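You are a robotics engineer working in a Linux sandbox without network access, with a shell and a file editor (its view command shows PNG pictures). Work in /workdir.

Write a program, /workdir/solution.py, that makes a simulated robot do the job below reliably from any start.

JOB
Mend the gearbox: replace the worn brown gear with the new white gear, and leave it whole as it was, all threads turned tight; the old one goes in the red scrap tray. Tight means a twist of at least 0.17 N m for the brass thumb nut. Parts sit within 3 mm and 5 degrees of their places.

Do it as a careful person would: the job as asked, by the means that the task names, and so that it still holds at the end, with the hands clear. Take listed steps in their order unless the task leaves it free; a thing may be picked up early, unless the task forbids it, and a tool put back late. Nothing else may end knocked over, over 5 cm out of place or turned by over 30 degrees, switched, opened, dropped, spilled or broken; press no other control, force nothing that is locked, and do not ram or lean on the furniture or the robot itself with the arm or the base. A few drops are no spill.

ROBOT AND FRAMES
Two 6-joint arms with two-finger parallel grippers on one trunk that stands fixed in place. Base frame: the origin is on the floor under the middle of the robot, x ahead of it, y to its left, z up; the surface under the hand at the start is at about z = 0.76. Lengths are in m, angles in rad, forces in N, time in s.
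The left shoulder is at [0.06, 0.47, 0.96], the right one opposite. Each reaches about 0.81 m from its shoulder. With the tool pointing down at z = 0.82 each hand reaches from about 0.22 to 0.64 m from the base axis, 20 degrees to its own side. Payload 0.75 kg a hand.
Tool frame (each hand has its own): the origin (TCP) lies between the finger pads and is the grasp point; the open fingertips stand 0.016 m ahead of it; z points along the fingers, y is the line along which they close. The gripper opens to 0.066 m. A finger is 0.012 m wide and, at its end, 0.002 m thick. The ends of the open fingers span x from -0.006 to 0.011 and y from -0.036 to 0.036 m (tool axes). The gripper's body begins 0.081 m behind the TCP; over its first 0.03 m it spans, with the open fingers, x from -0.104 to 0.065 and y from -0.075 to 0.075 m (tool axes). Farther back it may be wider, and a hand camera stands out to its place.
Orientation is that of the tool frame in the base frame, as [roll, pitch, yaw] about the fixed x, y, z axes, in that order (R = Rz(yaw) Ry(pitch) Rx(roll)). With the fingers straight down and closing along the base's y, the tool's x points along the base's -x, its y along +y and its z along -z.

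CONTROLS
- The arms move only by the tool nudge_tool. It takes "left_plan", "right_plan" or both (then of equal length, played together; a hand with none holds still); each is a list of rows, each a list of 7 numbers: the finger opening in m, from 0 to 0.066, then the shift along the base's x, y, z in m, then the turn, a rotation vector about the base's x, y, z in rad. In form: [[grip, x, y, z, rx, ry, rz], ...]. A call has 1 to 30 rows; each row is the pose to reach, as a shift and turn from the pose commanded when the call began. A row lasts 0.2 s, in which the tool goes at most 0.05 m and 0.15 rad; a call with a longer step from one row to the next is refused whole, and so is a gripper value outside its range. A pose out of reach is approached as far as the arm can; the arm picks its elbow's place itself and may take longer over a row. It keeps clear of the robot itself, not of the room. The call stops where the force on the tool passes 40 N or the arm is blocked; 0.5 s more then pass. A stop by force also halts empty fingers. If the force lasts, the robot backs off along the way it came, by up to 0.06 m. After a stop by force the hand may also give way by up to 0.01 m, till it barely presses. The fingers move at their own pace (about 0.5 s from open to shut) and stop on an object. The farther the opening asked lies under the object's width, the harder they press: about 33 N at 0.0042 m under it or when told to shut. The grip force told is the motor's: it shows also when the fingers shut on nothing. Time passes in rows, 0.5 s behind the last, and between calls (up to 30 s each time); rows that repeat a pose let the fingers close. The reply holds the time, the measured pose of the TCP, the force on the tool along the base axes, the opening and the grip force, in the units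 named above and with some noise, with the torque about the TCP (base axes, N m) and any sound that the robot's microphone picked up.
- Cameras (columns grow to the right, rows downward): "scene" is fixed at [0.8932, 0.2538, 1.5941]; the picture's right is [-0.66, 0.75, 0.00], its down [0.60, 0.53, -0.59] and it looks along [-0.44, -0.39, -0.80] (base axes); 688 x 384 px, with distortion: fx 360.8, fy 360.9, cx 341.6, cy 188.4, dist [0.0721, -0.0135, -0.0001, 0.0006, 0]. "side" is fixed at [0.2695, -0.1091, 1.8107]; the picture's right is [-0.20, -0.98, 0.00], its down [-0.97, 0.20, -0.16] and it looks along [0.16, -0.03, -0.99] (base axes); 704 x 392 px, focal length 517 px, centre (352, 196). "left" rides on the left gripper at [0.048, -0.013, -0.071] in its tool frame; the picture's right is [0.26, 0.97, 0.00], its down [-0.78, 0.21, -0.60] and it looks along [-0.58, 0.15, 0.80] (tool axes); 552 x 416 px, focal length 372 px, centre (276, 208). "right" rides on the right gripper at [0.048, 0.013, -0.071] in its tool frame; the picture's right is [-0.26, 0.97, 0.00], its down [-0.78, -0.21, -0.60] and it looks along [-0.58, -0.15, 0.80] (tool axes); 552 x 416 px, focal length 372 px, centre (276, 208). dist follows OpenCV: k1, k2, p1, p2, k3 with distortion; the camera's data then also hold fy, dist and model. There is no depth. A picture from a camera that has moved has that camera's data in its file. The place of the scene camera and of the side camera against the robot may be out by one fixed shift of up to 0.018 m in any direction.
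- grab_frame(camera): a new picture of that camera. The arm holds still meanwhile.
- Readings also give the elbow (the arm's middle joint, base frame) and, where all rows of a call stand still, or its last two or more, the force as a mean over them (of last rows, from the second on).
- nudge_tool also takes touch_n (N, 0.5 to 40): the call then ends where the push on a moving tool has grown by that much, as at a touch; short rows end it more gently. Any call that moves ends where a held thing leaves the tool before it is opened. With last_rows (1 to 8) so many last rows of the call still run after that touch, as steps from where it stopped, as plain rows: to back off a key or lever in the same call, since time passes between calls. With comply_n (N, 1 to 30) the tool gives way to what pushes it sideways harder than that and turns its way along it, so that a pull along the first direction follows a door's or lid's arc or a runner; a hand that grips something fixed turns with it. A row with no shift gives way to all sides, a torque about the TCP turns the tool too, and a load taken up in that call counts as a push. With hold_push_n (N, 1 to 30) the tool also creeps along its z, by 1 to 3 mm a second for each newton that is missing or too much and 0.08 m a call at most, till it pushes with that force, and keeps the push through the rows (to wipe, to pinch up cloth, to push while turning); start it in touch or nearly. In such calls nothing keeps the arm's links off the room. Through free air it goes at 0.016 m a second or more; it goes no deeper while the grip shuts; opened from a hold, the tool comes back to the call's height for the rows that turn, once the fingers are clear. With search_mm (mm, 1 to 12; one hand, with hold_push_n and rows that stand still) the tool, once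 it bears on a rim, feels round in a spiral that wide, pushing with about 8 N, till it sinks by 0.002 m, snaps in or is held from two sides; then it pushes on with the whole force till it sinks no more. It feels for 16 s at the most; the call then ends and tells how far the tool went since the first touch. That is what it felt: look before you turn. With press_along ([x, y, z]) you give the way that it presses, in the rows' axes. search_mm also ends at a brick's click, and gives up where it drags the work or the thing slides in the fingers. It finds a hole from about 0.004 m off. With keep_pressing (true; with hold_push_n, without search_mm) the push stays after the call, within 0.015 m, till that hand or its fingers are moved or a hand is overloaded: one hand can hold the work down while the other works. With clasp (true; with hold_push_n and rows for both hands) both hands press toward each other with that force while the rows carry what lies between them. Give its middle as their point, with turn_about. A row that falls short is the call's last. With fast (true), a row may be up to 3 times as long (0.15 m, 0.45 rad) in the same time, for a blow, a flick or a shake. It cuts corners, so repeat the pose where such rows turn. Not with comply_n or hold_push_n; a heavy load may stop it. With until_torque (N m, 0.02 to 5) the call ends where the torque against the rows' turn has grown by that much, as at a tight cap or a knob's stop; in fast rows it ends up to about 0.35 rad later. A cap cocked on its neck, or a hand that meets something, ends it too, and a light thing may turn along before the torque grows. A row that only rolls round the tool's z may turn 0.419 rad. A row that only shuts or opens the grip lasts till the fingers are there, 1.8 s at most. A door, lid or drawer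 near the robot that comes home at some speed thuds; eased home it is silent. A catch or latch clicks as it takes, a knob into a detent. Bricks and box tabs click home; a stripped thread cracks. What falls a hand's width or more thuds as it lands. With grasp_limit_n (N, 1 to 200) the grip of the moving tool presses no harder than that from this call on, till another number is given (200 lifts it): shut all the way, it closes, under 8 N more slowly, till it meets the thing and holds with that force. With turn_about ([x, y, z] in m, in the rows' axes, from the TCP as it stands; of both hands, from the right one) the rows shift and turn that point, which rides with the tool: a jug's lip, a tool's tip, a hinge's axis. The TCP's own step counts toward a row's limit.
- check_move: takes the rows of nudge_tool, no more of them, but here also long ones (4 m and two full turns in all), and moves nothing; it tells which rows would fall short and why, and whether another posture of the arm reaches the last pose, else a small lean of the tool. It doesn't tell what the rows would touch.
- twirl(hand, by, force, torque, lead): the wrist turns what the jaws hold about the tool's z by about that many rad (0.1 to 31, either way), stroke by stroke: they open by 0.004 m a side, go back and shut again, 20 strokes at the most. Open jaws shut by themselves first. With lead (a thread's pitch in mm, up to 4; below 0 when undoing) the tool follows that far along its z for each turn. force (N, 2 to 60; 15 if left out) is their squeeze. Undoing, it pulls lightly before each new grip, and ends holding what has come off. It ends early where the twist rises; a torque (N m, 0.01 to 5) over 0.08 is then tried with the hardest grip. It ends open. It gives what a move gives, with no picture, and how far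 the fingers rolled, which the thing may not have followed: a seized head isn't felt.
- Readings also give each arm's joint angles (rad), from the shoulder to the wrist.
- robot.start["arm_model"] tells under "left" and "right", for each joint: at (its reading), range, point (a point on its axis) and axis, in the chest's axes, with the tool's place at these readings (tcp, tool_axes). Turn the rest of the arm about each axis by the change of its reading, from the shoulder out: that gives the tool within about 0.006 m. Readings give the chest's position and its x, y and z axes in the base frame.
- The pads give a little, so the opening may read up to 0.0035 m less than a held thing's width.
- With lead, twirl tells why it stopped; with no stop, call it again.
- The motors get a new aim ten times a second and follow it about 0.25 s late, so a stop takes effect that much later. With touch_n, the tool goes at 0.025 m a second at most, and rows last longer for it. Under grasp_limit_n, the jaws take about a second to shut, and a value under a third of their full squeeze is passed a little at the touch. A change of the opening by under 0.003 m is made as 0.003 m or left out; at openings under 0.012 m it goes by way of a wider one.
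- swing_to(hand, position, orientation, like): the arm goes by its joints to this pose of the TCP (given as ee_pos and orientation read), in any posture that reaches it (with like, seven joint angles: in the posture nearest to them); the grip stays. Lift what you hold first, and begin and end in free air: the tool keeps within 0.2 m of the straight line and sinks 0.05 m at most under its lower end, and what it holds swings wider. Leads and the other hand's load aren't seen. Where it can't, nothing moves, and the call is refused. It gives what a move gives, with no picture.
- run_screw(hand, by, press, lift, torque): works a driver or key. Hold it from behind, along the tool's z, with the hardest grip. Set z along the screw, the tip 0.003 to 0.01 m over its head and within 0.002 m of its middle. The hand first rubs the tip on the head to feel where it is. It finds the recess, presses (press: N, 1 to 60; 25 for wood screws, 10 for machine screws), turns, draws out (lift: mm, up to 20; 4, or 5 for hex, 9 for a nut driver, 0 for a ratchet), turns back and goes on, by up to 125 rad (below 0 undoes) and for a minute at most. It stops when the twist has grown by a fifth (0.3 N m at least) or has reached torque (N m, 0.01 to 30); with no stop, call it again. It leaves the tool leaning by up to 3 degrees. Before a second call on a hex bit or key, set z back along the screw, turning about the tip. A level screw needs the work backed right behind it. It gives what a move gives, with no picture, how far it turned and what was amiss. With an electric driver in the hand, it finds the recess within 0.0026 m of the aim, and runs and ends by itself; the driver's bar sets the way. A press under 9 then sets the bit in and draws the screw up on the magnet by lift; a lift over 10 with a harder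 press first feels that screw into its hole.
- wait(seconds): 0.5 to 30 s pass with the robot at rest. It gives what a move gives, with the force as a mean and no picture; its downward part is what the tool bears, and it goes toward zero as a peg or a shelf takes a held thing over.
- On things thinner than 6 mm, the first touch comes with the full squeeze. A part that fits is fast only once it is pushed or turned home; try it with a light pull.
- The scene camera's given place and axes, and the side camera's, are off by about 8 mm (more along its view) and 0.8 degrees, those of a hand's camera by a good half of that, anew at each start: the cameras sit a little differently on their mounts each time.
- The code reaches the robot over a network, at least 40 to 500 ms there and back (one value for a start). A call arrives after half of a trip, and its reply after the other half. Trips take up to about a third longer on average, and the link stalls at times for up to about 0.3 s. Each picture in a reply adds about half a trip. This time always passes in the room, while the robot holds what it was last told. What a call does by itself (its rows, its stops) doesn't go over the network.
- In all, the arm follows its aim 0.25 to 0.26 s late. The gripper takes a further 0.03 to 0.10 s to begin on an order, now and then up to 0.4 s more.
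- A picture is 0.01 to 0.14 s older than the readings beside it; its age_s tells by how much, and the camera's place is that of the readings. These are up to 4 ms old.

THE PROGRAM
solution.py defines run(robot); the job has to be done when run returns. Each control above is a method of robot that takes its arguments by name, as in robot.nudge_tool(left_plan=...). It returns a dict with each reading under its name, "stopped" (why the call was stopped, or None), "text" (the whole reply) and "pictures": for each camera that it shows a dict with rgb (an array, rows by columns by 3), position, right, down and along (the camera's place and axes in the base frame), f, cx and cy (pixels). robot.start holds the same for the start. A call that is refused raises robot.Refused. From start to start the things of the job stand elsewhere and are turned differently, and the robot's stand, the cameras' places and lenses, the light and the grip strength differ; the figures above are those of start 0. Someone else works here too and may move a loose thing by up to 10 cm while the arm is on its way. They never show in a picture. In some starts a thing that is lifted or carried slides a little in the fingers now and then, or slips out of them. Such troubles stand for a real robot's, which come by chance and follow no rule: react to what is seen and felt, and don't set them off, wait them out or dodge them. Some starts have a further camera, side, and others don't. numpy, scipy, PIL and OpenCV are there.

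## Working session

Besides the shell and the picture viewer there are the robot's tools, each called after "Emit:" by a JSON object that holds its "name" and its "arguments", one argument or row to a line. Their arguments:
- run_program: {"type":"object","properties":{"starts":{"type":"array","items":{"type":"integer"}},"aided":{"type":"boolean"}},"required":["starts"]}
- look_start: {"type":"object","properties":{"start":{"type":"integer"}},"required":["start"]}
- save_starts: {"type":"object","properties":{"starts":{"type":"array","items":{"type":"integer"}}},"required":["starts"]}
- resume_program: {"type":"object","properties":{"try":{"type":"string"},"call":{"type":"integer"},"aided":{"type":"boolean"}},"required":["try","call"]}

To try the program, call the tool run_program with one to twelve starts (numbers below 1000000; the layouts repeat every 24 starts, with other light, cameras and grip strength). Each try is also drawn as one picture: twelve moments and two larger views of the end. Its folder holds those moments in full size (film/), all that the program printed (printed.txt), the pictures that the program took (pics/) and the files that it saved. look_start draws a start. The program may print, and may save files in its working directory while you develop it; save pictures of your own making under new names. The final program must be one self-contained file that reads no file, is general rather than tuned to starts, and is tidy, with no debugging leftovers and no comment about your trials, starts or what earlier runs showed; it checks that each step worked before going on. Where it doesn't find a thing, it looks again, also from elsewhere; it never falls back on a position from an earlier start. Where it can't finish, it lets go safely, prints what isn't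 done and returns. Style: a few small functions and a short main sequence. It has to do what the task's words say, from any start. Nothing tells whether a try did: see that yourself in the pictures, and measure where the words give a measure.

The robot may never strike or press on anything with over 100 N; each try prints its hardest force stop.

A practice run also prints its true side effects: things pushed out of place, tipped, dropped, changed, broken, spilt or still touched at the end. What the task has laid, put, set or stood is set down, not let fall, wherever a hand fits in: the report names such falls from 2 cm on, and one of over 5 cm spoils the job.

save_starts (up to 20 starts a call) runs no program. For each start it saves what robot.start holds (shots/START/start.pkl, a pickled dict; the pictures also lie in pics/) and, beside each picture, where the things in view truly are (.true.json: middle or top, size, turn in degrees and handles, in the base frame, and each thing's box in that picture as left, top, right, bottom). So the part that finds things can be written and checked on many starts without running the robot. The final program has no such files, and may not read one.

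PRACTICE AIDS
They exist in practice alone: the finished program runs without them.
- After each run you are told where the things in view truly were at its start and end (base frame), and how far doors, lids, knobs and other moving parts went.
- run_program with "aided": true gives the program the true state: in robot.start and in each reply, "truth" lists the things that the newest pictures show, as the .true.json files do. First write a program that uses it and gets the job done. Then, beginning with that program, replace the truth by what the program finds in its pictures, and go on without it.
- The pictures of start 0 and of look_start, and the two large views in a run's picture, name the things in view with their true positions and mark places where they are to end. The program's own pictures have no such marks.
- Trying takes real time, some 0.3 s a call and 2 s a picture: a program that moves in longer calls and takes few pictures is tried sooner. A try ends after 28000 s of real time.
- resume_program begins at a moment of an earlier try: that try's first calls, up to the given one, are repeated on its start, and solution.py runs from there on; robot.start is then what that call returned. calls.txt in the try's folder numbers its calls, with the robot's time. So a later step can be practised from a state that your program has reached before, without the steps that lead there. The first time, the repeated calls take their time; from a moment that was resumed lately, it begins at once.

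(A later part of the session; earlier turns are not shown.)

Emit:
{"name": "run_program", "arguments": {
  "starts": [80,81,82,83,84,85,86,87,88,89,91,94],
  "aided": true
}}

```text
start 80: the program ran to its end; ended at 1115 s after 391 calls; force stops 0; side effects: none; picture: runs/040_start80/film.png
truly, at the start (base frame, m): motor on its service plate middle [0.509, -0.205, 0.818], turned -85.0 degrees; new white gear middle [0.419, 0.053, 0.779], turned -40.0 degrees; gearbox cover middle [0.488, -0.141, 0.831], turned -85.0 degrees; brass thumb nut middle [0.484, -0.095, 0.855], turned -85.0 degrees; brass thumb nut middle [0.492, -0.187, 0.855], turned -85.0 degrees; pull knob middle [0.489, -0.149, 0.877], turned -85.0 degrees; red scrap tray top [0.333, -0.294, 0.764], turned -79.0 degrees; red scrap tray middle [0.333, -0.294, 0.774], turned -79.0 degrees; service board middle [0.438, 0.109, 0.768], turned -90.0 degrees; upper loop-side guard clip middle [0.783, -0.273, 1.06], turned to 80.0 degrees (shut 0.0, open 80.0)
truly, at the end (base frame, m): motor on its service plate middle [0.508, -0.204, 0.818], turned -85.0 degrees; new white gear middle [0.419, 0.053, 0.779], turned -40.0 degrees; clutch collar middle [0.487, -0.149, 0.835], turned -85.0 degrees; gearbox cover middle [0.41, -0.557, 0.775], turned -16.0 degrees; brass thumb nut middle [0.418, -0.429, 0.769], turned 140.0 degrees; brass thumb nut middle [0.513, -0.46, 0.769], turned 140.0 degrees; pull knob middle [0.337, -0.081, 0.773], turned -121.0 degrees; worn brown gear middle [0.487, -0.149, 0.818], turned -85.0 degrees; red scrap tray top [0.332, -0.293, 0.764], turned -78.0 degrees; new white capacitor middle [0.531, 0.587, 0.769], turned -70.0 degrees;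 red scrap tray middle [0.332, -0.293, 0.774], turned -78.0 degrees; meter test key middle [0.558, 0.7, 0.798], slid to -0.0 (shut 0.0, open 0.002); test block lid middle [0.572, 0.35, 0.79], turned to -0.0 degrees (shut 0.0, open 100.0); new black capacitor middle [0.603, 0.619, 0.769], turned -20.0 degrees; insulating tape middle [0.52, 0.8, 0.769], turned -90.0 degrees
truly, parts that move: upper loop-side guard clip turns from 0 (shut) to 80 (open) degrees: 80 at the start, 80 to 80 on the way, 80 at the end; test block lid turns from 0 (shut) to 100 (open) degrees: -0 at the start, -0 to -0 on the way, -0 at the end; meter test key slides from 0 (shut) to 2 (open) mm: -0 at the start, -0 to -0 on the way, -0 at the end; fan head turns from 0 (shut) to 35 (open) degrees: 0.1 at the start, 0.1 to 0.1 on the way, 0.1 at the end; fan tilt joint turns from 0 (shut) to 25 (open) degrees: -0 at the start, -0 to -0 on the way, -0 at the end; lower loop-side guard clip turns from 0 (shut) to 80 (open) degrees: 80 at the start, 80 to 80 on the way, 80 at the end
DROP [ 389. -346.  940.]
Setback: the cover slipped out of the fingers
Setback: the right arm doesn't get where it should
Setback: the right arm doesn't get where it should
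Setback: the right arm doesn't get where it should
Setback: the right arm doesn't get where it should
Setback: the right arm doesn't get where it should
Setback: the right arm doesn't get where it should
Setback: the right arm doesn't get where it should
Setback: the right arm doesn't get where it should
FAILED in step 6 Unfinished("the right arm doesn't get where it should")

start 81: the program ran to its end; ended at 3600 s after 771 calls; force stops 0; side effects: none; picture: runs/040_start81/film.png
truly, at the start (base frame, m): motor on its service plate middle [0.49, -0.127, 0.818], turned -85.0 degrees; new white gear middle [0.306, 0.104, 0.779], turned 65.0 degrees; gearbox cover middle [0.469, -0.064, 0.831], turned -85.0 degrees; brass thumb nut middle [0.465, -0.018, 0.855], turned -85.0 degrees; brass thumb nut middle [0.473, -0.11, 0.855], turned -85.0 degrees; pull knob middle [0.47, -0.072, 0.877], turned -85.0 degrees; red scrap tray top [0.306, -0.233, 0.764], turned -85.0 degrees; service board middle [0.412, 0.176, 0.768], turned -84.0 degrees; red scrap tray middle [0.306, -0.233, 0.774], turned -85.0 degrees; leaflet middle [0.736, 0.153, 0.893], turned -92.0 degrees; upper loop-side guard clip middle [0.783, -0.173, 1.06], turned to 80.0 degrees (shut 0.0, open 80.0)
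truly, at the end (base frame, m): motor on its service plate middle [0.485, -0.128, 0.818], turned -82.0 degrees; new white gear middle [0.306, 0.104, 0.779], turned 65.0 degrees; clutch collar middle [0.463, -0.074, 0.835], turned -83.0 degrees; gearbox cover middle [0.368, -0.167, 0.791], turned -65.0 degrees; brass thumb nut middle [0.538, -0.379, 0.769], turned 33.0 degrees; brass thumb nut middle [0.321, -0.075, 0.769], turned -173.0 degrees; pull knob middle [0.44, -0.377, 0.773], turned -166.0 degrees; worn brown gear middle [0.463, -0.074, 0.818], turned -83.0 degrees; red scrap tray top [0.304, -0.234, 0.764], turned -84.0 degrees; test block lid middle [0.572, 0.45, 0.79], turned to -0.0 degrees (shut 0.0, open 100.0); new white capacitor middle [0.531, 0.687, 0.769], turned -70.0 degrees; red scrap tray middle [0.304, -0.234, 0.774], turned -84.0 degrees; quick-connect test block middle [0.58, 0.45, 0.781], turned -90.0 degrees; meter test key middle [0.557, 0.8, 0.798], slid to -0.0 (shut 0.0, open 0.002); new black capacitor middle [0.603, 0.719, 0.769], turned -20.0 degrees
truly, parts that move: upper loop-side guard clip turns from 0 (shut) to 80 (open) degrees: 80 at the start, 80 to 80 on the way, 80 at the end; test block lid turns from 0 (shut) to 100 (open) degrees: -0 at the start, -0 to -0 on the way, -0 at the end; meter test key slides from 0 (shut) to 2 (open) mm: -0 at the start, -0 to -0 on the way, -0 at the end; fan head turns from 0 (shut) to 35 (open) degrees: 0.1 at the start, 0.1 to 0.1 on the way, 0.1 at the end; fan tilt joint turns from 0 (shut) to 25 (open) degrees: -0 at the start, -0 to -0 on the way, -0 at the end; meter needle turns from 0 (shut) to 90 (open) degrees: 0 at the start, 0 to 0 on the way, 0 at the end
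DROP [ 444. -209.  948.]
Setback: the cover slipped out of the fingers
Setback: the cover can't be found
Setback: the cover can't be found
Setback: the cover can't be found
Setback: the cover can't be found
Setback: the fingers don't get around the cover
Setback: the cover is not where it was
Setback: the cover is not where it was
FAILED in step 5 Unfinished('the cover is not where it was')

start 82: the program ran to its end; ended at 1024 s after 385 calls; force stops 0; side effects: none; picture: runs/040_start82/film.png
truly, at the start (base frame, m): motor on its service plate middle [0.485, -0.2, 0.818], turned -85.0 degrees; new white gear middle [0.367, 0.104, 0.779], turned -77.0 degrees; gearbox cover middle [0.464, -0.137, 0.831], turned -85.0 degrees; brass thumb nut middle [0.46, -0.091, 0.855], turned -85.0 degrees; brass thumb nut middle [0.468, -0.183, 0.855], turned -85.0 degrees; pull knob middle [0.465, -0.145, 0.877], turned -85.0 degrees; red scrap tray top [0.329, -0.236, 0.764], turned -85.0 degrees; service board middle [0.401, 0.101, 0.768], turned -75.0 degrees; red scrap tray middle [0.329, -0.236, 0.774], turned -85.0 degrees
truly, at the end (base frame, m): motor on its service plate middle [0.484, -0.2, 0.818], turned -85.0 degrees; new white gear middle [0.367, 0.104, 0.779], turned -77.0 degrees; clutch collar middle [0.465, -0.145, 0.835], turned -85.0 degrees; gearbox cover middle [0.367, -0.54, 0.775], turned -16.0 degrees; brass thumb nut middle [0.311, -0.091, 0.769], turned 180.0 degrees; brass thumb nut middle [0.482, -0.439, 0.771], turned 83.0 degrees; pull knob middle [0.361, -0.395, 0.773], turned -166.0 degrees; worn brown gear middle [0.465, -0.145, 0.818], turned -85.0 degrees; red scrap tray top [0.329, -0.236,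 0.764], turned -85.0 degrees; new white capacitor middle [0.531, 0.637, 0.769], turned -70.0 degrees; test block lid middle [0.573, 0.4, 0.79], turned to -0.0 degrees (shut 0.0, open 100.0); red scrap tray middle [0.329, -0.236, 0.774], turned -85.0 degrees; quick-connect test block middle [0.58, 0.4, 0.781], turned -90.0 degrees; meter test key middle [0.558, 0.75, 0.798], slid to -0.0 (shut 0.0, open 0.002); new black capacitor middle [0.603, 0.669, 0.769], turned -20.0 degrees
truly, parts that move: test block lid turns from 0 (shut) to 100 (open) degrees: -0 at the start, -0 to -0 on the way, -0 at the end; meter test key slides from 0 (shut) to 2 (open) mm: -0 at the start, -0 to -0 on the way, -0 at the end; fan head turns from 0 (shut) to 35 (open) degrees: 0.1 at the start, 0.1 to 0.1 on the way, 0.1 at the end; fan rotor turns from 0 (shut) to 360 (open) degrees: -0.1 at the start, -0.1 to -0.1 on the way, -0.1 at the end
DROP [ 396. -521.  949.]
Setback: the cover slipped out of the fingers
Setback: the right arm doesn't get where it should
Setback: the right arm doesn't get where it should
Setback: the right arm doesn't get where it should
Setback: the right arm doesn't get where it should
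Setback: the right arm doesn't get where it should
Setback: the right arm doesn't get where it should
Setback: the right arm doesn't get where it should
Setback: the right arm doesn't get where it should
FAILED in step 6 Unfinished("the right arm doesn't get where it should")

start 83: the program ran to its end; ended at 1560 s after 503 calls; force stops 0; side effects: none; picture: runs/040_start83/film.png
truly, at the start (base frame, m): motor on its service plate middle [0.494, -0.148, 0.818], turned -87.0 degrees; new white gear middle [0.321, 0.156, 0.779], turned 26.0 degrees; gearbox cover middle [0.476, -0.084, 0.831], turned -87.0 degrees; brass thumb nut middle [0.474, -0.038, 0.855], turned -87.0 degrees; brass thumb nut middle [0.478, -0.13, 0.855], turned -87.0 degrees; pull knob middle [0.476, -0.092, 0.877], turned -87.0 degrees; red scrap tray top [0.338, -0.197, 0.764], turned -83.0 degrees; service board middle [0.423, 0.175, 0.768], turned -73.0 degrees; red scrap tray middle [0.338, -0.197, 0.774], turned -83.0 degrees; leaflet middle [0.743, 0.081, 0.893], turned -94.0 degrees
truly, at the end (base frame, m): motor on its service plate middle [0.492, -0.149, 0.818], turned -86.0 degrees; new white gear middle [0.321, 0.156, 0.779], turned 26.0 degrees; gearbox cover middle [0.473, -0.084, 0.831], turned -86.0 degrees; brass thumb nut middle [0.325, -0.076, 0.769], turned 74.0 degrees; brass thumb nut middle [0.521, -0.404, 0.769], turned 148.0 degrees; pull knob middle [0.37, -0.41, 0.773], turned 52.0 degrees; red scrap tray top [0.337, -0.197, 0.764], turned -83.0 degrees; red scrap tray middle [0.337, -0.197, 0.774], turned -83.0 degrees; service board middle [0.423, 0.175, 0.768], turned -73.0 degrees; leaflet middle [0.743, 0.081,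 0.893], turned -94.0 degrees; red motor lead middle [0.755, -0.297, 0.832]; upper loop-side guard clip middle [0.783, -0.174, 1.06], turned to 80.0 degrees (shut 0.0, open 80.0); test block lid middle [0.573, 0.45, 0.79], turned to -0.0 degrees (shut 0.0, open 100.0); new white capacitor middle [0.531, 0.687, 0.769], turned -70.0 degrees; quick-connect test block middle [0.58, 0.45, 0.781], turned -90.0 degrees; fan head middle [0.819, -0.304, 0.861], turned to 0.1 degrees (shut 0.0, open 35.0)
truly, parts that move: test block lid turns from 0 (shut) to 100 (open) degrees: -0 at the start, -0 to -0 on the way, -0 at the end; meter test key slides from 0 (shut) to 2 (open) mm: -0 at the start, -0 to -0 on the way, -0 at the end; upper loop-side guard clip turns from 0 (shut) to 80 (open) degrees: 80 at the start, 80 to 80 on the way, 80 at the end; fan head turns from 0 (shut) to 35 (open) degrees: 0.1 at the start, 0.1 to 0.1 on the way, 0.1 at the end; lower loop-side guard clip turns from 0 (shut) to 80 (open) degrees: 80 at the start, 80 to 80 on the way, 80 at the end; fan rotor turns from 0 (shut) to 360 (open) degrees: -0.1 at the start, -0.1 to -0.1 on the way, -0.1 at the end
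DROP [ 477. -151.  936.]
Setback: the cover slipped out of the fingers
Setback: the cover can't be found
DROP [ 487. -232.  947.]
Setback: the cover slipped out of the fingers
Setback: the cover is not where it was
DONE real 3310

start 84: the program ran to its end; ended at 3789 s after 867 calls; force stops 0; side effects: none; picture: runs/040_start84/film.png
truly, at the start (base frame, m): motor on its service plate middle [0.47, -0.226, 0.818], turned -89.0 degrees; new white gear middle [0.406, 0.092, 0.779], turned 161.0 degrees; gearbox cover middle [0.455, -0.161, 0.831], turned -89.0 degrees; brass thumb nut middle [0.454, -0.115, 0.855], turned -89.0 degrees; brass thumb nut middle [0.455, -0.207, 0.855], turned -89.0 degrees; pull knob middle [0.455, -0.169, 0.877], turned -89.0 degrees; red scrap tray top [0.332, -0.271, 0.764], turned -93.0 degrees; new white capacitor middle [0.531, 0.587, 0.769], turned -70.0 degrees; test block lid middle [0.573, 0.35, 0.79], turned to -0.0 degrees (shut 0.0, open 100.0); quick-connect test block middle [0.58, 0.35, 0.781], turned -90.0 degrees; new black capacitor middle [0.603, 0.619, 0.769], turned -20.0 degrees; red scrap tray middle [0.332, -0.271, 0.774], turned -93.0 degrees; capacitor meter middle [0.63, 0.7, 0.783], turned -90.0 degrees; insulating tape middle [0.52, 0.8, 0.769], turned -90.0 degrees
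truly, at the end (base frame, m): motor on its service plate middle [0.469, -0.226, 0.818], turned -89.0 degrees; new white gear middle [0.406, 0.092, 0.779], turned 161.0 degrees; clutch collar middle [0.453, -0.169, 0.835], turned -89.0 degrees; gearbox cover middle [0.437, -0.262, 0.828], turned 40.0 degrees; brass thumb nut middle [0.525, -0.48, 0.769], turned 51.0 degrees; brass thumb nut middle [0.304, -0.134, 0.769], turned -172.0 degrees; pull knob middle [0.368, -0.454, 0.773], turned 180.0 degrees; worn brown gear middle [0.453, -0.169, 0.818], turned -89.0 degrees; red scrap tray top [0.331, -0.271, 0.764], turned -93.0 degrees; red scrap tray middle [0.331, -0.271, 0.774], turned -93.0 degrees; meter test key middle [0.561, 0.701, 0.798], slid to -0.0 (shut 0.0, open 0.002); test block lid middle [0.573, 0.35, 0.79], turned to -0.0 degrees (shut 0.0, open 100.0); new black capacitor middle [0.603, 0.619, 0.769], turned -20.0 degrees; quick-connect test block middle [0.58, 0.35, 0.781], turned -90.0 degrees
truly, parts that move: test block lid turns from 0 (shut) to 100 (open) degrees: -0 at the start, -0 to -0 on the way, -0 at the end; meter test key slides from 0 (shut) to 2 (open) mm: -0 at the start, -0 to -0 on the way, -0 at the end; upper loop-side guard clip turns from 0 (shut) to 80 (open) degrees: 80 at the start, 80 to 80 on the way, 80 at the end; fan head turns from 0 (shut) to 35 (open) degrees: 0.1 at the start, 0.1 to 0.1 on the way, 0.1 at the end; fan rotor turns from 0 (shut) to 360 (open) degrees: -0.1 at the start, -0.1 to -0.1 on the way, -0.1 at the end; meter needle turns from 0 (shut) to 90 (open) degrees: 0 at the start, 0 to 0.1 on the way, 0.1 at the end
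DROP [ 484. -290.  937.]
Setback: the cover slipped out of the fingers
Setback: the cover can't be found
Setback: the cover is not where it was
Setback: the cover can't be found
Setback: the cover is not where it was
Setback: the cover can't be found
Setback: the cover can't be found
Setback: the fingers don't get around the cover
FAILED in step 5 Unfinished("the fingers don't get around the cover")

start 85: the program ran to its end; ended at 1236 s after 512 calls; force stops 0; side effects: none; picture: runs/040_start85/film.png
truly, at the start (base frame, m): motor on its service plate middle [0.499, -0.137, 0.818], turned -91.0 degrees; new white gear middle [0.36, 0.166, 0.779], turned -78.0 degrees; gearbox cover middle [0.486, -0.072, 0.831], turned -91.0 degrees; brass thumb nut middle [0.486, -0.026, 0.855], turned -91.0 degrees; brass thumb nut middle [0.485, -0.118, 0.855], turned -91.0 degrees; pull knob middle [0.485, -0.08, 0.877], turned -91.0 degrees; red scrap tray top [0.329, -0.214, 0.764], turned -103.0 degrees; service board middle [0.391, 0.225, 0.768], turned -92.0 degrees; red scrap tray middle [0.329, -0.214, 0.774], turned -103.0 degrees
truly, at the end (base frame, m): motor on its service plate middle [0.498, -0.137, 0.818], turned -90.0 degrees; new white gear middle [0.36, 0.166, 0.779], turned -78.0 degrees; gearbox cover middle [0.483, -0.072, 0.831], turned -91.0 degrees; brass thumb nut middle [0.523, -0.393, 0.769], turned 82.0 degrees; brass thumb nut middle [0.335, -0.065, 0.769], turned 172.0 degrees; pull knob middle [0.432, -0.384, 0.773], turned -165.0 degrees; red scrap tray top [0.325, -0.214, 0.764], turned -102.0 degrees; red scrap tray middle [0.325, -0.214, 0.774], turned -102.0 degrees; red motor lead middle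 [0.755, -0.297, 0.832]; leaflet middle [0.729, 0.147, 0.893], turned -88.0 degrees; service board middle [0.391, 0.225, 0.768], turned -92.0 degrees; upper loop-side guard clip middle [0.783, -0.173, 1.06], turned to 80.0 degrees (shut 0.0, open 80.0); test block lid middle [0.572, 0.45, 0.79], turned to -0.0 degrees (shut 0.0, open 100.0); new white capacitor middle [0.531, 0.687, 0.769], turned -70.0 degrees; quick-connect test block middle [0.58, 0.45, 0.781], turned -90.0 degrees; fan head middle [0.82, -0.304, 0.861], turned to 0.1 degrees (shut 0.0, open 35.0)
truly, parts that move: test block lid turns from 0 (shut) to 100 (open) degrees: -0 at the start, -0 to -0 on the way, -0 at the end; meter test key slides from 0 (shut) to 2 (open) mm: -0 at the start, -0 to -0 on the way, -0 at the end; upper loop-side guard clip turns from 0 (shut) to 80 (open) degrees: 80 at the start, 80 to 80 on the way, 80 at the end; fan head turns from 0 (shut) to 35 (open) degrees: 0.1 at the start, 0.1 to 0.1 on the way, 0.1 at the end; lower loop-side guard clip turns from 0 (shut) to 80 (open) degrees: 80 at the start, 80 to 80 on the way, 80 at the end; fan tilt joint turns from 0 (shut) to 25 (open) degrees: -0 at the start, -0 to -0 on the way, -0 at the end
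DROP [ 433. -161.  935.]
Setback: the cover slipped out of the fingers
DROP [ 383. -309.  944.]
Setback: the cover slipped out of the fingers
Setback: the cover slipped out of the fingers
DONE real 2408

start 86: the program ran to its end; ended at 862 s after 403 calls; force stops 0; side effects: none; picture: runs/040_start86/film.png
truly, at the start (base frame, m): motor on its service plate middle [0.515, -0.221, 0.818], turned -90.0 degrees; new white gear middle [0.422, 0.098, 0.779], turned -149.0 degrees; gearbox cover middle [0.5, -0.156, 0.831], turned -90.0 degrees; brass thumb nut middle [0.5, -0.11, 0.855], turned -90.0 degrees; brass thumb nut middle [0.5, -0.202, 0.855], turned -90.0 degrees; pull knob middle [0.5, -0.164, 0.877], turned -90.0 degrees; red scrap tray top [0.354, -0.227, 0.764], turned -95.0 degrees; service board middle [0.428, 0.174, 0.768], turned -97.0 degrees; red scrap tray middle [0.354, -0.227, 0.774], turned -95.0 degrees
truly, at the end (base frame, m): motor on its service plate middle [0.515, -0.221, 0.818], turned -90.0 degrees; new white gear middle [0.422, 0.098, 0.779], turned -149.0 degrees; gearbox cover middle [0.5, -0.156, 0.831], turned -90.0 degrees; brass thumb nut middle [0.394, -0.429, 0.769], turned 147.0 degrees; brass thumb nut middle [0.356, -0.066, 0.769], turned -169.0 degrees; pull knob middle [0.462, -0.472, 0.773], turned -180.0 degrees; red scrap tray top [0.353, -0.226, 0.764], turned -95.0 degrees; red scrap tray middle [0.353, -0.226, 0.774], turned -95.0 degrees; red motor lead middle [0.755, -0.347, 0.832]; leaflet middle [0.728, 0.046, 0.893], turned -100.0 degrees; upper loop-side guard clip middle [0.783, -0.224, 1.06], turned to 80.0 degrees (shut 0.0, open 80.0); fan head middle [0.819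, -0.354, 0.861], turned to 0.1 degrees (shut 0.0, open 35.0); new white capacitor middle [0.531, 0.637, 0.769], turned -70.0 degrees; taped splice middle [0.714, -0.457, 0.765], turned -90.0 degrees; test block lid middle [0.573, 0.4, 0.79], turned to -0.0 degrees (shut 0.0, open 100.0); service board middle [0.428, 0.174, 0.768], turned -97.0 degrees
truly, parts that move: test block lid turns from 0 (shut) to 100 (open) degrees: -0 at the start, -0 to -0 on the way, -0 at the end; meter test key slides from 0 (shut) to 2 (open) mm: -0 at the start, -0 to -0 on the way, -0 at the end; upper loop-side guard clip turns from 0 (shut) to 80 (open) degrees: 80 at the start, 80 to 80 on the way, 80 at the end; fan head turns from 0 (shut) to 35 (open) degrees: 0.1 at the start, 0.1 to 0.1 on the way, 0.1 at the end; fan tilt joint turns from 0 (shut) to 25 (open) degrees: -0 at the start, -0 to -0 on the way, -0 at the end
DROP [ 478. -279.  937.]
Setback: the cover slipped out of the fingers
DROP [ 496. -419.  940.]
Setback: the cover slipped out of the fingers
DONE real 1685

start 87: the program ran to its end; ended at 604 s after 305 calls; force stops 0; side effects: none; picture: runs/040_start87/film.png
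truly, at the start (base frame, m): motor on its service plate middle [0.541, -0.209, 0.818], turned -100.0 degrees; new white gear middle [0.339, 0.099, 0.779], turned -57.0 degrees; gearbox cover middle [0.538, -0.143, 0.831], turned -100.0 degrees; brass thumb nut middle [0.546, -0.097, 0.855], turned -100.0 degrees; brass thumb nut middle [0.529, -0.188, 0.855], turned -100.0 degrees; pull knob middle [0.536, -0.15, 0.877], turned -100.0 degrees; red scrap tray top [0.382, -0.256, 0.764], turned -94.0 degrees; service board middle [0.451, 0.174, 0.768], turned -84.0 degrees; red scrap tray middle [0.382, -0.256, 0.774], turned -94.0 degrees
truly, at the end (base frame, m): motor on its service plate middle [0.54, -0.209, 0.818], turned -100.0 degrees; new white gear middle [0.339, 0.099, 0.779], turned -57.0 degrees; gearbox cover middle [0.536, -0.142, 0.831], turned -100.0 degrees; brass thumb nut middle [0.395, -0.083, 0.769], turned 67.0 degrees; brass thumb nut middle [0.504, -0.445, 0.773], turned 149.0 degrees; pull knob middle [0.377, -0.384, 0.773], turned -166.0 degrees; red scrap tray top [0.382, -0.256, 0.764], turned -94.0 degrees; red scrap tray middle [0.382, -0.256, 0.774], turned -94.0 degrees; red motor lead middle [0.805, -0.347, 0.832]; upper loop-side guard clip middle [0.833, -0.223, 1.06], turned to 80.0 degrees (shut 0.0, open 80.0); leaflet middle [0.779, 0.09, 0.893], turned -88.0 degrees; service board middle [0.451, 0.174, 0.768], turned -84.0 degrees; fan head middle [0.87, -0.354, 0.861], turned to 0.1 degrees (shut 0.0, open 35.0); taped splice middle [0.764, -0.457, 0.765], turned -90.0 degrees; new white capacitor middle [0.581, 0.637, 0.769], turned -70.0 degrees; test block lid middle [0.622, 0.4, 0.79], turned to -0.0 degrees (shut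 0.0, open 100.0)
truly, parts that move: test block lid turns from 0 (shut) to 100 (open) degrees: -0 at the start, -0 to -0 on the way, -0 at the end; meter test key slides from 0 (shut) to 2 (open) mm: -0 at the start, -0 to -0 on the way, -0 at the end; upper loop-side guard clip turns from 0 (shut) to 80 (open) degrees: 80 at the start, 80 to 80 on the way, 80 at the end; fan head turns from 0 (shut) to 35 (open) degrees: 0.1 at the start, 0.1 to 0.1 on the way, 0.1 at the end; lower loop-side guard clip turns from 0 (shut) to 80 (open) degrees: 80 at the start, 80 to 80 on the way, 80 at the end
DROP [ 495. -459.  939.]
Setback: the cover slipped out of the fingers
DROP [ 456. -433.  959.]
Setback: the cover slipped out of the fingers
DONE real 1016

start 88: the program ran to its end; ended at 2926 s after 761 calls; force stops 0; side effects: none; picture: runs/040_start88/film.png
truly, at the start (base frame, m): motor on its service plate middle [0.508, -0.168, 0.818], turned -88.0 degrees; new white gear middle [0.446, 0.109, 0.779], turned 137.0 degrees; gearbox cover middle [0.49, -0.104, 0.831], turned -88.0 degrees; brass thumb nut middle [0.488, -0.058, 0.855], turned -88.0 degrees; brass thumb nut middle [0.492, -0.15, 0.855], turned -88.0 degrees; pull knob middle [0.49, -0.112, 0.877], turned -88.0 degrees; red scrap tray top [0.31, -0.186, 0.764], turned -87.0 degrees; red scrap tray middle [0.31, -0.186, 0.774], turned -87.0 degrees; service board middle [0.4, 0.192, 0.768], turned -74.0 degrees
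truly, at the end (base frame, m): motor on its service plate middle [0.504, -0.168, 0.818], turned -86.0 degrees; new white gear middle [0.446, 0.109, 0.779], turned 137.0 degrees; clutch collar middle [0.484, -0.113, 0.835], turned -84.0 degrees; gearbox cover middle [0.484, -0.104, 0.831], turned -85.0 degrees; brass thumb nut middle [0.533, -0.423, 0.769], turned 16.0 degrees; brass thumb nut middle [0.523, -0.368, 0.769], turned -66.0 degrees; pull knob middle [0.348, -0.331, 0.77], turned -152.0 degrees; worn brown gear middle [0.485, -0.113, 0.818], turned -85.0 degrees; red scrap tray top [0.308, -0.187, 0.764], turned -87.0 degrees; red scrap tray middle [0.308, -0.187, 0.774], turned -87.0 degrees; red motor lead middle [0.755, -0.297, 0.832]; service board middle [0.4, 0.192, 0.768], turned -74.0 degrees; upper loop-side guard clip middle [0.783, -0.174, 1.06], turned to 80.0 degrees (shut 0.0, open 80.0); leaflet middle [0.74, 0.121, 0.893], turned -93.0 degrees; test block lid middle [0.573, 0.45, 0.79], turned to -0.0 degrees (shut 0.0, open 100.0); fan head middle [0.819, -0.304, 0.861], turned to 0.1 degrees (shut 0.0, open 35.0)
truly, parts that move: test block lid turns from 0 (shut) to 100 (open) degrees: -0 at the start, -0 to -0 on the way, -0 at the end; meter test key slides from 0 (shut) to 2 (open) mm: -0 at the start, -0 to -0 on the way, -0 at the end; upper loop-side guard clip turns from 0 (shut) to 80 (open) degrees: 80 at the start, 80 to 80 on the way, 80 at the end; fan head turns from 0 (shut) to 35 (open) degrees: 0.1 at the start, 0.1 to 0.1 on the way, 0.1 at the end; lower loop-side guard clip turns from 0 (shut) to 80 (open) degrees: 80 at the start, 80 to 80 on the way, 80 at the end; fan rotor turns from 0 (shut) to 360 (open) degrees: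 -0.1 at the start, -0.1 to -0.1 on the way, -0.1 at the end; meter needle turns from 0 (shut) to 90 (open) degrees: 0 at the start, 0 to 0 on the way, 0 at the end
DROP [ 459. -175.  939.]
Setback: the cover slipped out of the fingers
Setback: the cover can't be found
Setback: the cover can't be found
Setback: the cover can't be found
Setback: the fingers don't get around the cover
Setback: the right arm doesn't get where it should
DROP [ 410. -396.  937.]
Setback: the cover slipped out of the fingers
DONE real 5769

start 89: the program ran to its end; ended at 1297 s after 436 calls; force stops 0; side effects: none; picture: runs/040_start89/film.png
truly, at the start (base frame, m): motor on its service plate middle [0.491, -0.205, 0.818], turned -97.0 degrees; new white gear middle [0.3, 0.041, 0.779], turned -168.0 degrees; gearbox cover middle [0.484, -0.139, 0.831], turned -97.0 degrees; brass thumb nut middle [0.49, -0.093, 0.855], turned -97.0 degrees; brass thumb nut middle [0.478, -0.184, 0.855], turned -97.0 degrees; pull knob middle [0.483, -0.147, 0.877], turned -97.0 degrees; red scrap tray top [0.31, -0.302, 0.764], turned -98.0 degrees; red scrap tray middle [0.31, -0.302, 0.774], turned -98.0 degrees; service board middle [0.406, 0.097, 0.768], turned -76.0 degrees
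truly, at the end (base frame, m): motor on its service plate middle [0.491, -0.205, 0.818], turned -97.0 degrees; new white gear middle [0.3, 0.041, 0.779], turned -168.0 degrees; clutch collar middle [0.483, -0.147, 0.835], turned -97.0 degrees; gearbox cover middle [0.568, -0.2, 0.783], turned -152.0 degrees; brass thumb nut middle [0.469, -0.458, 0.769], turned 80.0 degrees; brass thumb nut middle [0.331, -0.171, 0.769], turned 177.0 degrees; pull knob middle [0.376, -0.429, 0.773], turned -166.0 degrees; worn brown gear middle [0.483, -0.147, 0.818], turned -97.0 degrees; red scrap tray top [0.31, -0.302, 0.764], turned -98.0 degrees; new white capacitor middle [0.531, 0.587, 0.769], turned -70.0 degrees; red scrap tray middle [0.31, -0.302, 0.774], turned -98.0 degrees; test block lid middle [0.572, 0.35, 0.79], turned to -0.0 degrees (shut 0.0, open 100.0); new black capacitor middle [0.603, 0.619, 0.769], turned -20.0 degrees; quick-connect test block middle [0.58, 0.35, 0.781], turned -90.0 degrees
truly, parts that move: test block lid turns from 0 (shut) to 100 (open) degrees: -0 at the start, -0 to -0 on the way, -0 at the end; meter test key slides from 0 (shut) to 2 (open) mm: -0 at the start, -0 to -0 on the way, -0 at the end; upper loop-side guard clip turns from 0 (shut) to 80 (open) degrees: 80 at the start, 80 to 80 on the way, 80 at the end; fan head turns from 0 (shut) to 35 (open) degrees: 0.1 at the start, 0.1 to 0.1 on the way, 0.1 at the end; fan rotor turns from 0 (shut) to 360 (open) degrees: -0.1 at the start, -0.1 to -0.1 on the way, -0.1 at the end; lower loop-side guard clip turns from 0 (shut) to 80 (open) degrees: 80 at the start, 80 to 80 on the way, 80 at the end
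DROP [ 423. -447.  947.]
Setback: the cover slipped out of the fingers
DROP [ 494. -277.  944.]
Setback: the cover slipped out of the fingers
Setback: the fingers can't get at the cover
Setback: the fingers can't get at the cover
Setback: the fingers can't get at the cover
Setback: the fingers can't get at the cover
Setback: the fingers can't get at the cover
Setback: the fingers can't get at the cover
Setback: the fingers can't get at the cover
FAILED in step 6 Unfinished("the fingers can't get at the cover")

start 91: the program ran to its end; ended at 615 s after 334 calls; force stops 0; side effects: none; picture: runs/040_start91/film.png
truly, at the start (base frame, m): motor on its service plate middle [0.508, 0.096, 0.818], turned -90.0 degrees; new white gear middle [0.369, 0.363, 0.779], turned 91.0 degrees; gearbox cover middle [0.493, 0.161, 0.831], turned -90.0 degrees; brass thumb nut middle [0.493, 0.207, 0.855], turned -90.0 degrees; brass thumb nut middle [0.493, 0.115, 0.855], turned -90.0 degrees; pull knob middle [0.493, 0.153, 0.877], turned -90.0 degrees; red scrap tray top [0.337, -0.004, 0.764], turned -96.0 degrees; red scrap tray middle [0.337, -0.004, 0.774], turned -96.0 degrees; service board middle [0.425, 0.41, 0.768], turned -78.0 degrees
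truly, at the end (base frame, m): motor on its service plate middle [0.507, 0.097, 0.818], turned -90.0 degrees; new white gear middle [0.369, 0.363, 0.779], turned 91.0 degrees; clutch collar middle [0.492, 0.153, 0.835], turned -90.0 degrees; gearbox cover middle [0.428, 0.633, 0.788], turned -60.0 degrees; brass thumb nut middle [0.283, 0.259, 0.769], turned 160.0 degrees; brass thumb nut middle [0.343, 0.215, 0.769], turned 164.0 degrees; pull knob middle [0.343, 0.115, 0.773], turned -60.0 degrees; worn brown gear middle [0.492, 0.153, 0.818], turned -90.0 degrees; red scrap tray top [0.337, -0.004, 0.764], turned -96.0 degrees; test block lid middle [0.572, 0.65, 0.79], turned to -0.0 degrees (shut 0.0, open 100.0); quick-connect test block middle [0.58, 0.65, 0.781], turned -90.0 degrees; service board middle [0.425, 0.41, 0.768], turned -78.0 degrees
truly, parts that move: test block lid turns from 0 (shut) to 100 (open) degrees: -0 at the start, -0 to -0 on the way, -0 at the end; upper loop-side guard clip turns from 0 (shut) to 80 (open) degrees: 80 at the start, 80 to 80 on the way, 80 at the end; fan head turns from 0 (shut) to 35 (open) degrees: 0.1 at the start, 0.1 to 0.1 on the way, 0.1 at the end; lower loop-side guard clip turns from 0 (shut) to 80 (open) degrees: 80 at the start, 80 to 80 on the way, 80 at the end; fan rotor turns from 0 (shut) to 360 (open) degrees: -0.1 at the start, -0.1 to -0.1 on the way, -0.1 at the end
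DROP [458. 358. 950.]
Setback: the cover slipped out of the fingers
Setback: the left arm doesn't get where it should
Setback: the left arm doesn't get where it should
Setback: the left arm doesn't get where it should
Setback: the left arm doesn't get where it should
Setback: the left arm doesn't get where it should
Setback: the left arm doesn't get where it should
Setback: the left arm doesn't get where it should
FAILED in step 5 Unfinished("the left arm doesn't get where it should")
Setback: the left arm doesn't get where it should
Setback: the left arm doesn't get where it should
Setback: the left arm doesn't get where it should
Setback: the left arm doesn't get where it should
Setback: the left arm doesn't get where it should
Setback: the left arm doesn't get where it should
Setback: the left arm doesn't get where it should
Setback: the left arm doesn't get where it should

start 94: the program ran to its end; ended at 812 s after 383 calls; force stops 0; side effects: none; picture: runs/040_start94/film.png
truly, at the start (base frame, m): motor on its service plate middle [0.478, 0.017, 0.818], turned -83.0 degrees; new white gear middle [0.29, 0.352, 0.779], turned 110.0 degrees; gearbox cover middle [0.455, 0.08, 0.831], turned -83.0 degrees; brass thumb nut middle [0.45, 0.126, 0.855], turned -83.0 degrees; brass thumb nut middle [0.461, 0.034, 0.855], turned -83.0 degrees; pull knob middle [0.456, 0.072, 0.877], turned -83.0 degrees; red scrap tray top [0.305, 0.009, 0.764], turned -86.0 degrees; red scrap tray middle [0.305, 0.009, 0.774], turned -86.0 degrees; service board middle [0.4, 0.428, 0.768], turned -80.0 degrees; leaflet middle [0.711, 0.333, 0.893], turned -93.0 degrees
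truly, at the end (base frame, m): motor on its service plate middle [0.477, 0.018, 0.818], turned -83.0 degrees; new white gear middle [0.29, 0.352, 0.779], turned 110.0 degrees; gearbox cover middle [0.453, 0.081, 0.831], turned -83.0 degrees; brass thumb nut middle [0.357, 0.245, 0.769], turned 175.0 degrees; brass thumb nut middle [0.479, 0.263, 0.773], turned 67.0 degrees; pull knob middle [0.305, 0.156, 0.773], turned -45.0 degrees; red scrap tray top [0.305, 0.009, 0.764], turned -86.0 degrees; red scrap tray middle [0.305, 0.009, 0.774], turned -86.0 degrees; leaflet middle [0.713, 0.333, 0.893], turned -93.0 degrees; service board middle [0.4, 0.428, 0.768], turned -80.0 degrees; red motor lead middle [0.755, -0.097, 0.832]; upper loop-side guard clip middle [0.783, 0.027, 1.06], turned to 80.0 degrees (shut 0.0, open 80.0); fan head middle [0.82, -0.104, 0.861], turned to 0.1 degrees (shut 0.0, open 35.0); taped splice middle [0.714, -0.207, 0.765], turned -90.0 degrees
truly, parts that move: test block lid turns from 0 (shut) to 100 (open) degrees: -0 at the start, -0 to -0 on the way, -0 at the end; upper loop-side guard clip turns from 0 (shut) to 80 (open) degrees: 80 at the start, 80 to 80 on the way, 80 at the end; fan head turns from 0 (shut) to 35 (open) degrees: 0.1 at the start, 0.1 to 0.1 on the way, 0.1 at the end; lower loop-side guard clip turns from 0 (shut) to 80 (open) degrees: 80 at the start, 80 to 80 on the way, 80 at the end; meter test key slides from 0 (shut) to 2 (open) mm: -0 at the start, -0 to -0 on the way, -0 at the end
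DROP [438. 287. 943.]
Setback: the cover slipped out of the fingers
DROP [489. 409. 952.]
Setback: the cover slipped out of the fingers
Setback: the cover is not where it was
DONE real 1595
```

```bash
cd /workdir; for s in 80 82 91 88; do echo == $s; n=$(grep -n "doesn't get where" runs/040_start$s/log.txt | head -1 | cut -d: -f1); sed -n "$((n-9)),$((n+7))p" runs/040_start$s/log.txt | cut -c1-190; done
```

```text
== 80
[285 p79 t665]     send {'hold_push_n': 1, 'press_along': [0, 0, -1]} r W [ 412.1 -569.4  808.2] z[11.2 40.1] F[ 1.8 -0.6  5.3] w27.9 M[0.2  0.24 0.04] q6 -0.91
[286 p79 t667]     grip r W [ 411.8 -569.5  808. ] z[11.1 40.1] F[-0.8 -1.8 -0.6] w65.9 ff 0.1
[287 p79 t670]     line miss [-4.8 -1.6 -4. ] r W [ 407.  -571.1  803.9] z[-0.6  0. ] F[ 7.7 -2.8 -4.1] w65.9
[288 p79 t674]     line miss [ 2.  -1.3  0.5] r W [ 409.5 -572.5  844.4] z[-0.4 -0.3] F[-0.9 -0.2 -5.8] w65.9
[289 p80 t674]       track COVER 0.35 at [ 420.9 -555.   771.7] tilt 1.9 yaw -15.5
[291 p81 t677]       spot cover 0.65 at [ 419.8 -557.6  755.8] tilt 0.5
[293 p82 t696]       spot cover 0.64 at [ 420.2 -557.7  755.1] tilt 0.3
[293 p82 t696]    FOUND cover [ 420.18 -557.69  755.08] tilt 0 G [ 408.34 -114.63  -85.16]
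[293 p82 t696] STEP 6 toss cover real 1247 cpu 102
[295 p82 t711] Setback: the right arm doesn't get where it should
[296 p82 t712]     grip r W [ 425.3 -557.8  921. ] z[ 0.9 -0.1] F[ 1.7 -1.3  3.4] w65.9 ff 0.1
[297 p82 t716]     line miss [ 2.4 -0.4 -0.3] r W [ 427.1 -558.1  960.6] z[ 1.1 -0.2] F[ 0.3  0.9 -5.2] w65.9
[300 p83 t725]       track box 0.85 at [ 489.8 -139.3  840.7] tilt 0.2 yaw -84.0
[302 p84 t728]       track box 0.82 at [ 490.7 -139.7  840.7] yaw -83.9 
[302 p84 t728]       match COVER 0.31 at [ 486.7 -149.8  826.1] tilt 0.7 yaw -84.0
[302 p84 t728]    ON PIN cover [  1.66  -5.05 -14.66] 0.31 tilt 0.7
[304 p85 t734]       spot cover 0.84 at [ 420.2 -557.4  755. ] tilt 0.4
== 82
[279 p83 t586]     send {'hold_push_n': 1, 'press_along': [0, 0, -1]} r W [ 359.7 -546.6  806.1] z[11.  39.5] F[0.8 1.1 5.1] w27.7 M[ 0.1   0.28 -0.05] q6 -1.03
[280 p83 t588]     grip r W [ 359.5 -546.5  805.1] z[11.  39.7] F[0.6 0.8 3. ] w65.9 ff 0.3
[281 p83 t590]     line miss [-0.2 -2.2  1.4] r W [ 359.4 -548.7  806.4] z[-0.2 -0.4] F[ 7.5 -3.2 -4.3] w65.9
[282 p83 t594]     line miss [ 1.1 -0.9 -1.2] r W [ 360.7 -549.3  845.2] z[-0.1 -0.6] F[-1.5 -1.4 -6.6] w65.9
[283 p84 t594]       track COVER 0.47 at [ 356.  -542.2  771.2] tilt 1.7 yaw -16.2
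[285 p85 t596]       spot cover 0.65 at [ 367.1 -550.   756.3] tilt 1.1
[287 p86 t614]       spot cover 0.57 at [ 367.4 -549.7  755.4] tilt 0.5
[287 p86 t614]    FOUND cover [ 367.42 -549.7   755.44] tilt 0 G [ 391.66 -133.24  -86.08]
[287 p86 t614] STEP 6 toss cover real 1149 cpu 106
[289 p86 t631] Setback: the right arm doesn't get where it should
[290 p86 t632]     grip r W [ 369.7 -549.7  926.6] z[-0.   0.3] F[-2.1  0.6  1. ] w65.9 ff 0.1
[291 p86 t636]     line miss [ 2.4 -0.7  0.4] r W [ 372.1 -550.6  967. ] z[0.  0.2] F[-0.9  0.8 -5.6] w65.9
[294 p87 t644]       track box 0.75 at [ 464.5 -147.3  841.4] tilt 0.3 yaw -85.0
[296 p88 t647]       track box 0.78 at [ 466.  -147.7  841.5] yaw -85.0 
[296 p88 t647]       match COVER 0.36 at [ 461.9 -156.5  823.6] tilt 0.0 yaw -85.1
[296 p88 t647]    ON PIN cover [  0.4   -4.8  -17.85] 0.36 tilt 0.0
[298 p89 t652]       spot cover 0.59 at [ 367.  -549.2  756.6] tilt 1.1
== 91
[262 p76 t520]     hold [  5.38 -64.46   0.8 ] tilt [38.65 -0.05]
[263 p76 t523]     line miss [ 0.6 -0.7 -0.3] l W [462.8 367.9 818.8] z[27.3 26.7] F[ 1.2 -1.5 -7.4] w1.7
[266 p77 t534]       fit COVER 0.64 at [438.  616.6 821. ] tilt 106.6 yaw -61.9
[266 p77 t534]     hold [  5.92 -64.51   2.58] tilt [33.98 -0.03]
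[267 p77 t537]     line miss [ 0.8 -0.5  2.9] l W [412.3 678.9 790. ] z[-33.  -18.4] F[-11.   -6.6  10.5] w1.7
[268 p77 t539]     send {'hold_push_n': 1, 'press_along': [0, 0, -1]} l W [412.3 678.8 790.1] z[-33.  -18.5] F[ 0.1 -0.6  2.7] w1.7 M[ 0.02  0.1  -0.05] q6 0.02
[269 p77 t540]     grip l W [412.6 678.7 790. ] z[-32.9 -18.7] F[-9.1 -5.7  3.6] w65.5 ff 0.1
[270 p77 t544]     line miss [1.9 1.6 0.7] l W [437.5 693.4 820.8] z[-32.7 -18.6] F[-14.6  -9.2   1.8] w65.5
[271 p78 t544]       track COVER 0.35 at [436.2 616.  793.4] tilt 1.7 yaw -60.9
[272 p78 t545] Setback: the left arm doesn't get where it should
[273 p78 t546]     grip l W [436.6 692.6 911.7] z[-33.5 -19. ] F[ 1.5  1.6 -4.5] w65.5 ff 0.0
[274 p78 t548]     line miss [-23.4 -13.6 -29.4] l W [436.6 692.3 911.9] z[-33.5 -19.1] F[-4.3 -2.5  0.3] w65.5
[276 p78 t550] Setback: the left arm doesn't get where it should
[277 p78 t551]     grip l W [435.4 691.5 911.7] z[-33.7 -19.3] F[16.9 10.8 -1.7] w65.5 ff 0.1
[278 p78 t552]     line miss [-24.1 -13.6 -30. ] l W [434.9 691.3 911.1] z[-33.8 -19.3] F[-17.   -9.9  -1.4] w65.5
[280 p78 t554] Setback: the left arm doesn't get where it should
[281 p78 t555]     grip l W [434.6 691.1 911.8] z[-33.9 -19.4] F[ 8.7  6.1 -1.1] w65.5 ff 0.1
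== 88
[634 p215 t2566]     grip r W [ 337.7 -488.2  800.8] z[-0.1  0.6] F[ 2.  -0.4  3.5] w66.0 ff 0.1
[635 p215 t2570]     line miss [ 1.8 -0.2 -0.7] r W [ 339.6 -488.8  840.1] z[0.  0.5] F[-0.6  0.4 -6.1] w66.0
[638 p216 t2578]       track box 0.89 at [ 486.3 -111.5  842.6] tilt 0.2 yaw -85.8
[640 p217 t2581]       track box 0.82 at [ 487.3 -111.2  842.6] yaw -85.8 
[640 p217 t2581]       match COVER 0.36 at [ 483.3 -119.9  808.3] tilt 0.0 yaw -85.8
[640 p217 t2581]    ON PIN cover [  0.34  -4.64 -34.29] 0.36 tilt 0.0
[642 p218 t2586]       spot cover 0.87 at [ 338.6 -487.9  755.9] tilt 1.1
[644 p219 t2600]       spot cover 0.76 at [ 338.8 -487.3  756.4] tilt 0.6
[644 p219 t2600]    FOUND cover [ 338.8  -487.3   756.42] tilt 1 G [ 364.15 -175.77  -86.18]
[646 p219 t2614] Setback: the right arm doesn't get where it should
[647 p219 t2615]     grip r W [ 342.6 -489.   919.8] z[1.1 0.2] F[1.1 0.6 4.2] w66.0 ff 0.0
[648 p219 t2619]     line miss [ 2.1 -0.2 -0.2] r W [ 344.  -489.3  959.6] z[1.2 0.2] F[-0.1  0.2 -6.1] w66.0
[651 p220 t2627]       track box 0.88 at [ 486.4 -111.7  843. ] tilt 0.2 yaw -85.9
[653 p221 t2630]       track box 0.85 at [ 487.2 -111.6  843. ] yaw -85.7 
[653 p221 t2630]       match COVER 0.36 at [ 483.2 -120.7  809.1] tilt 0.7 yaw -86.1
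[653 p221 t2630]    ON PIN cover [  0.76  -4.67 -33.97] 0.36 tilt 0.7
[655 p222 t2634]       spot cover 0.87 at [ 338.6 -487.5  756.1] tilt 0.5
```

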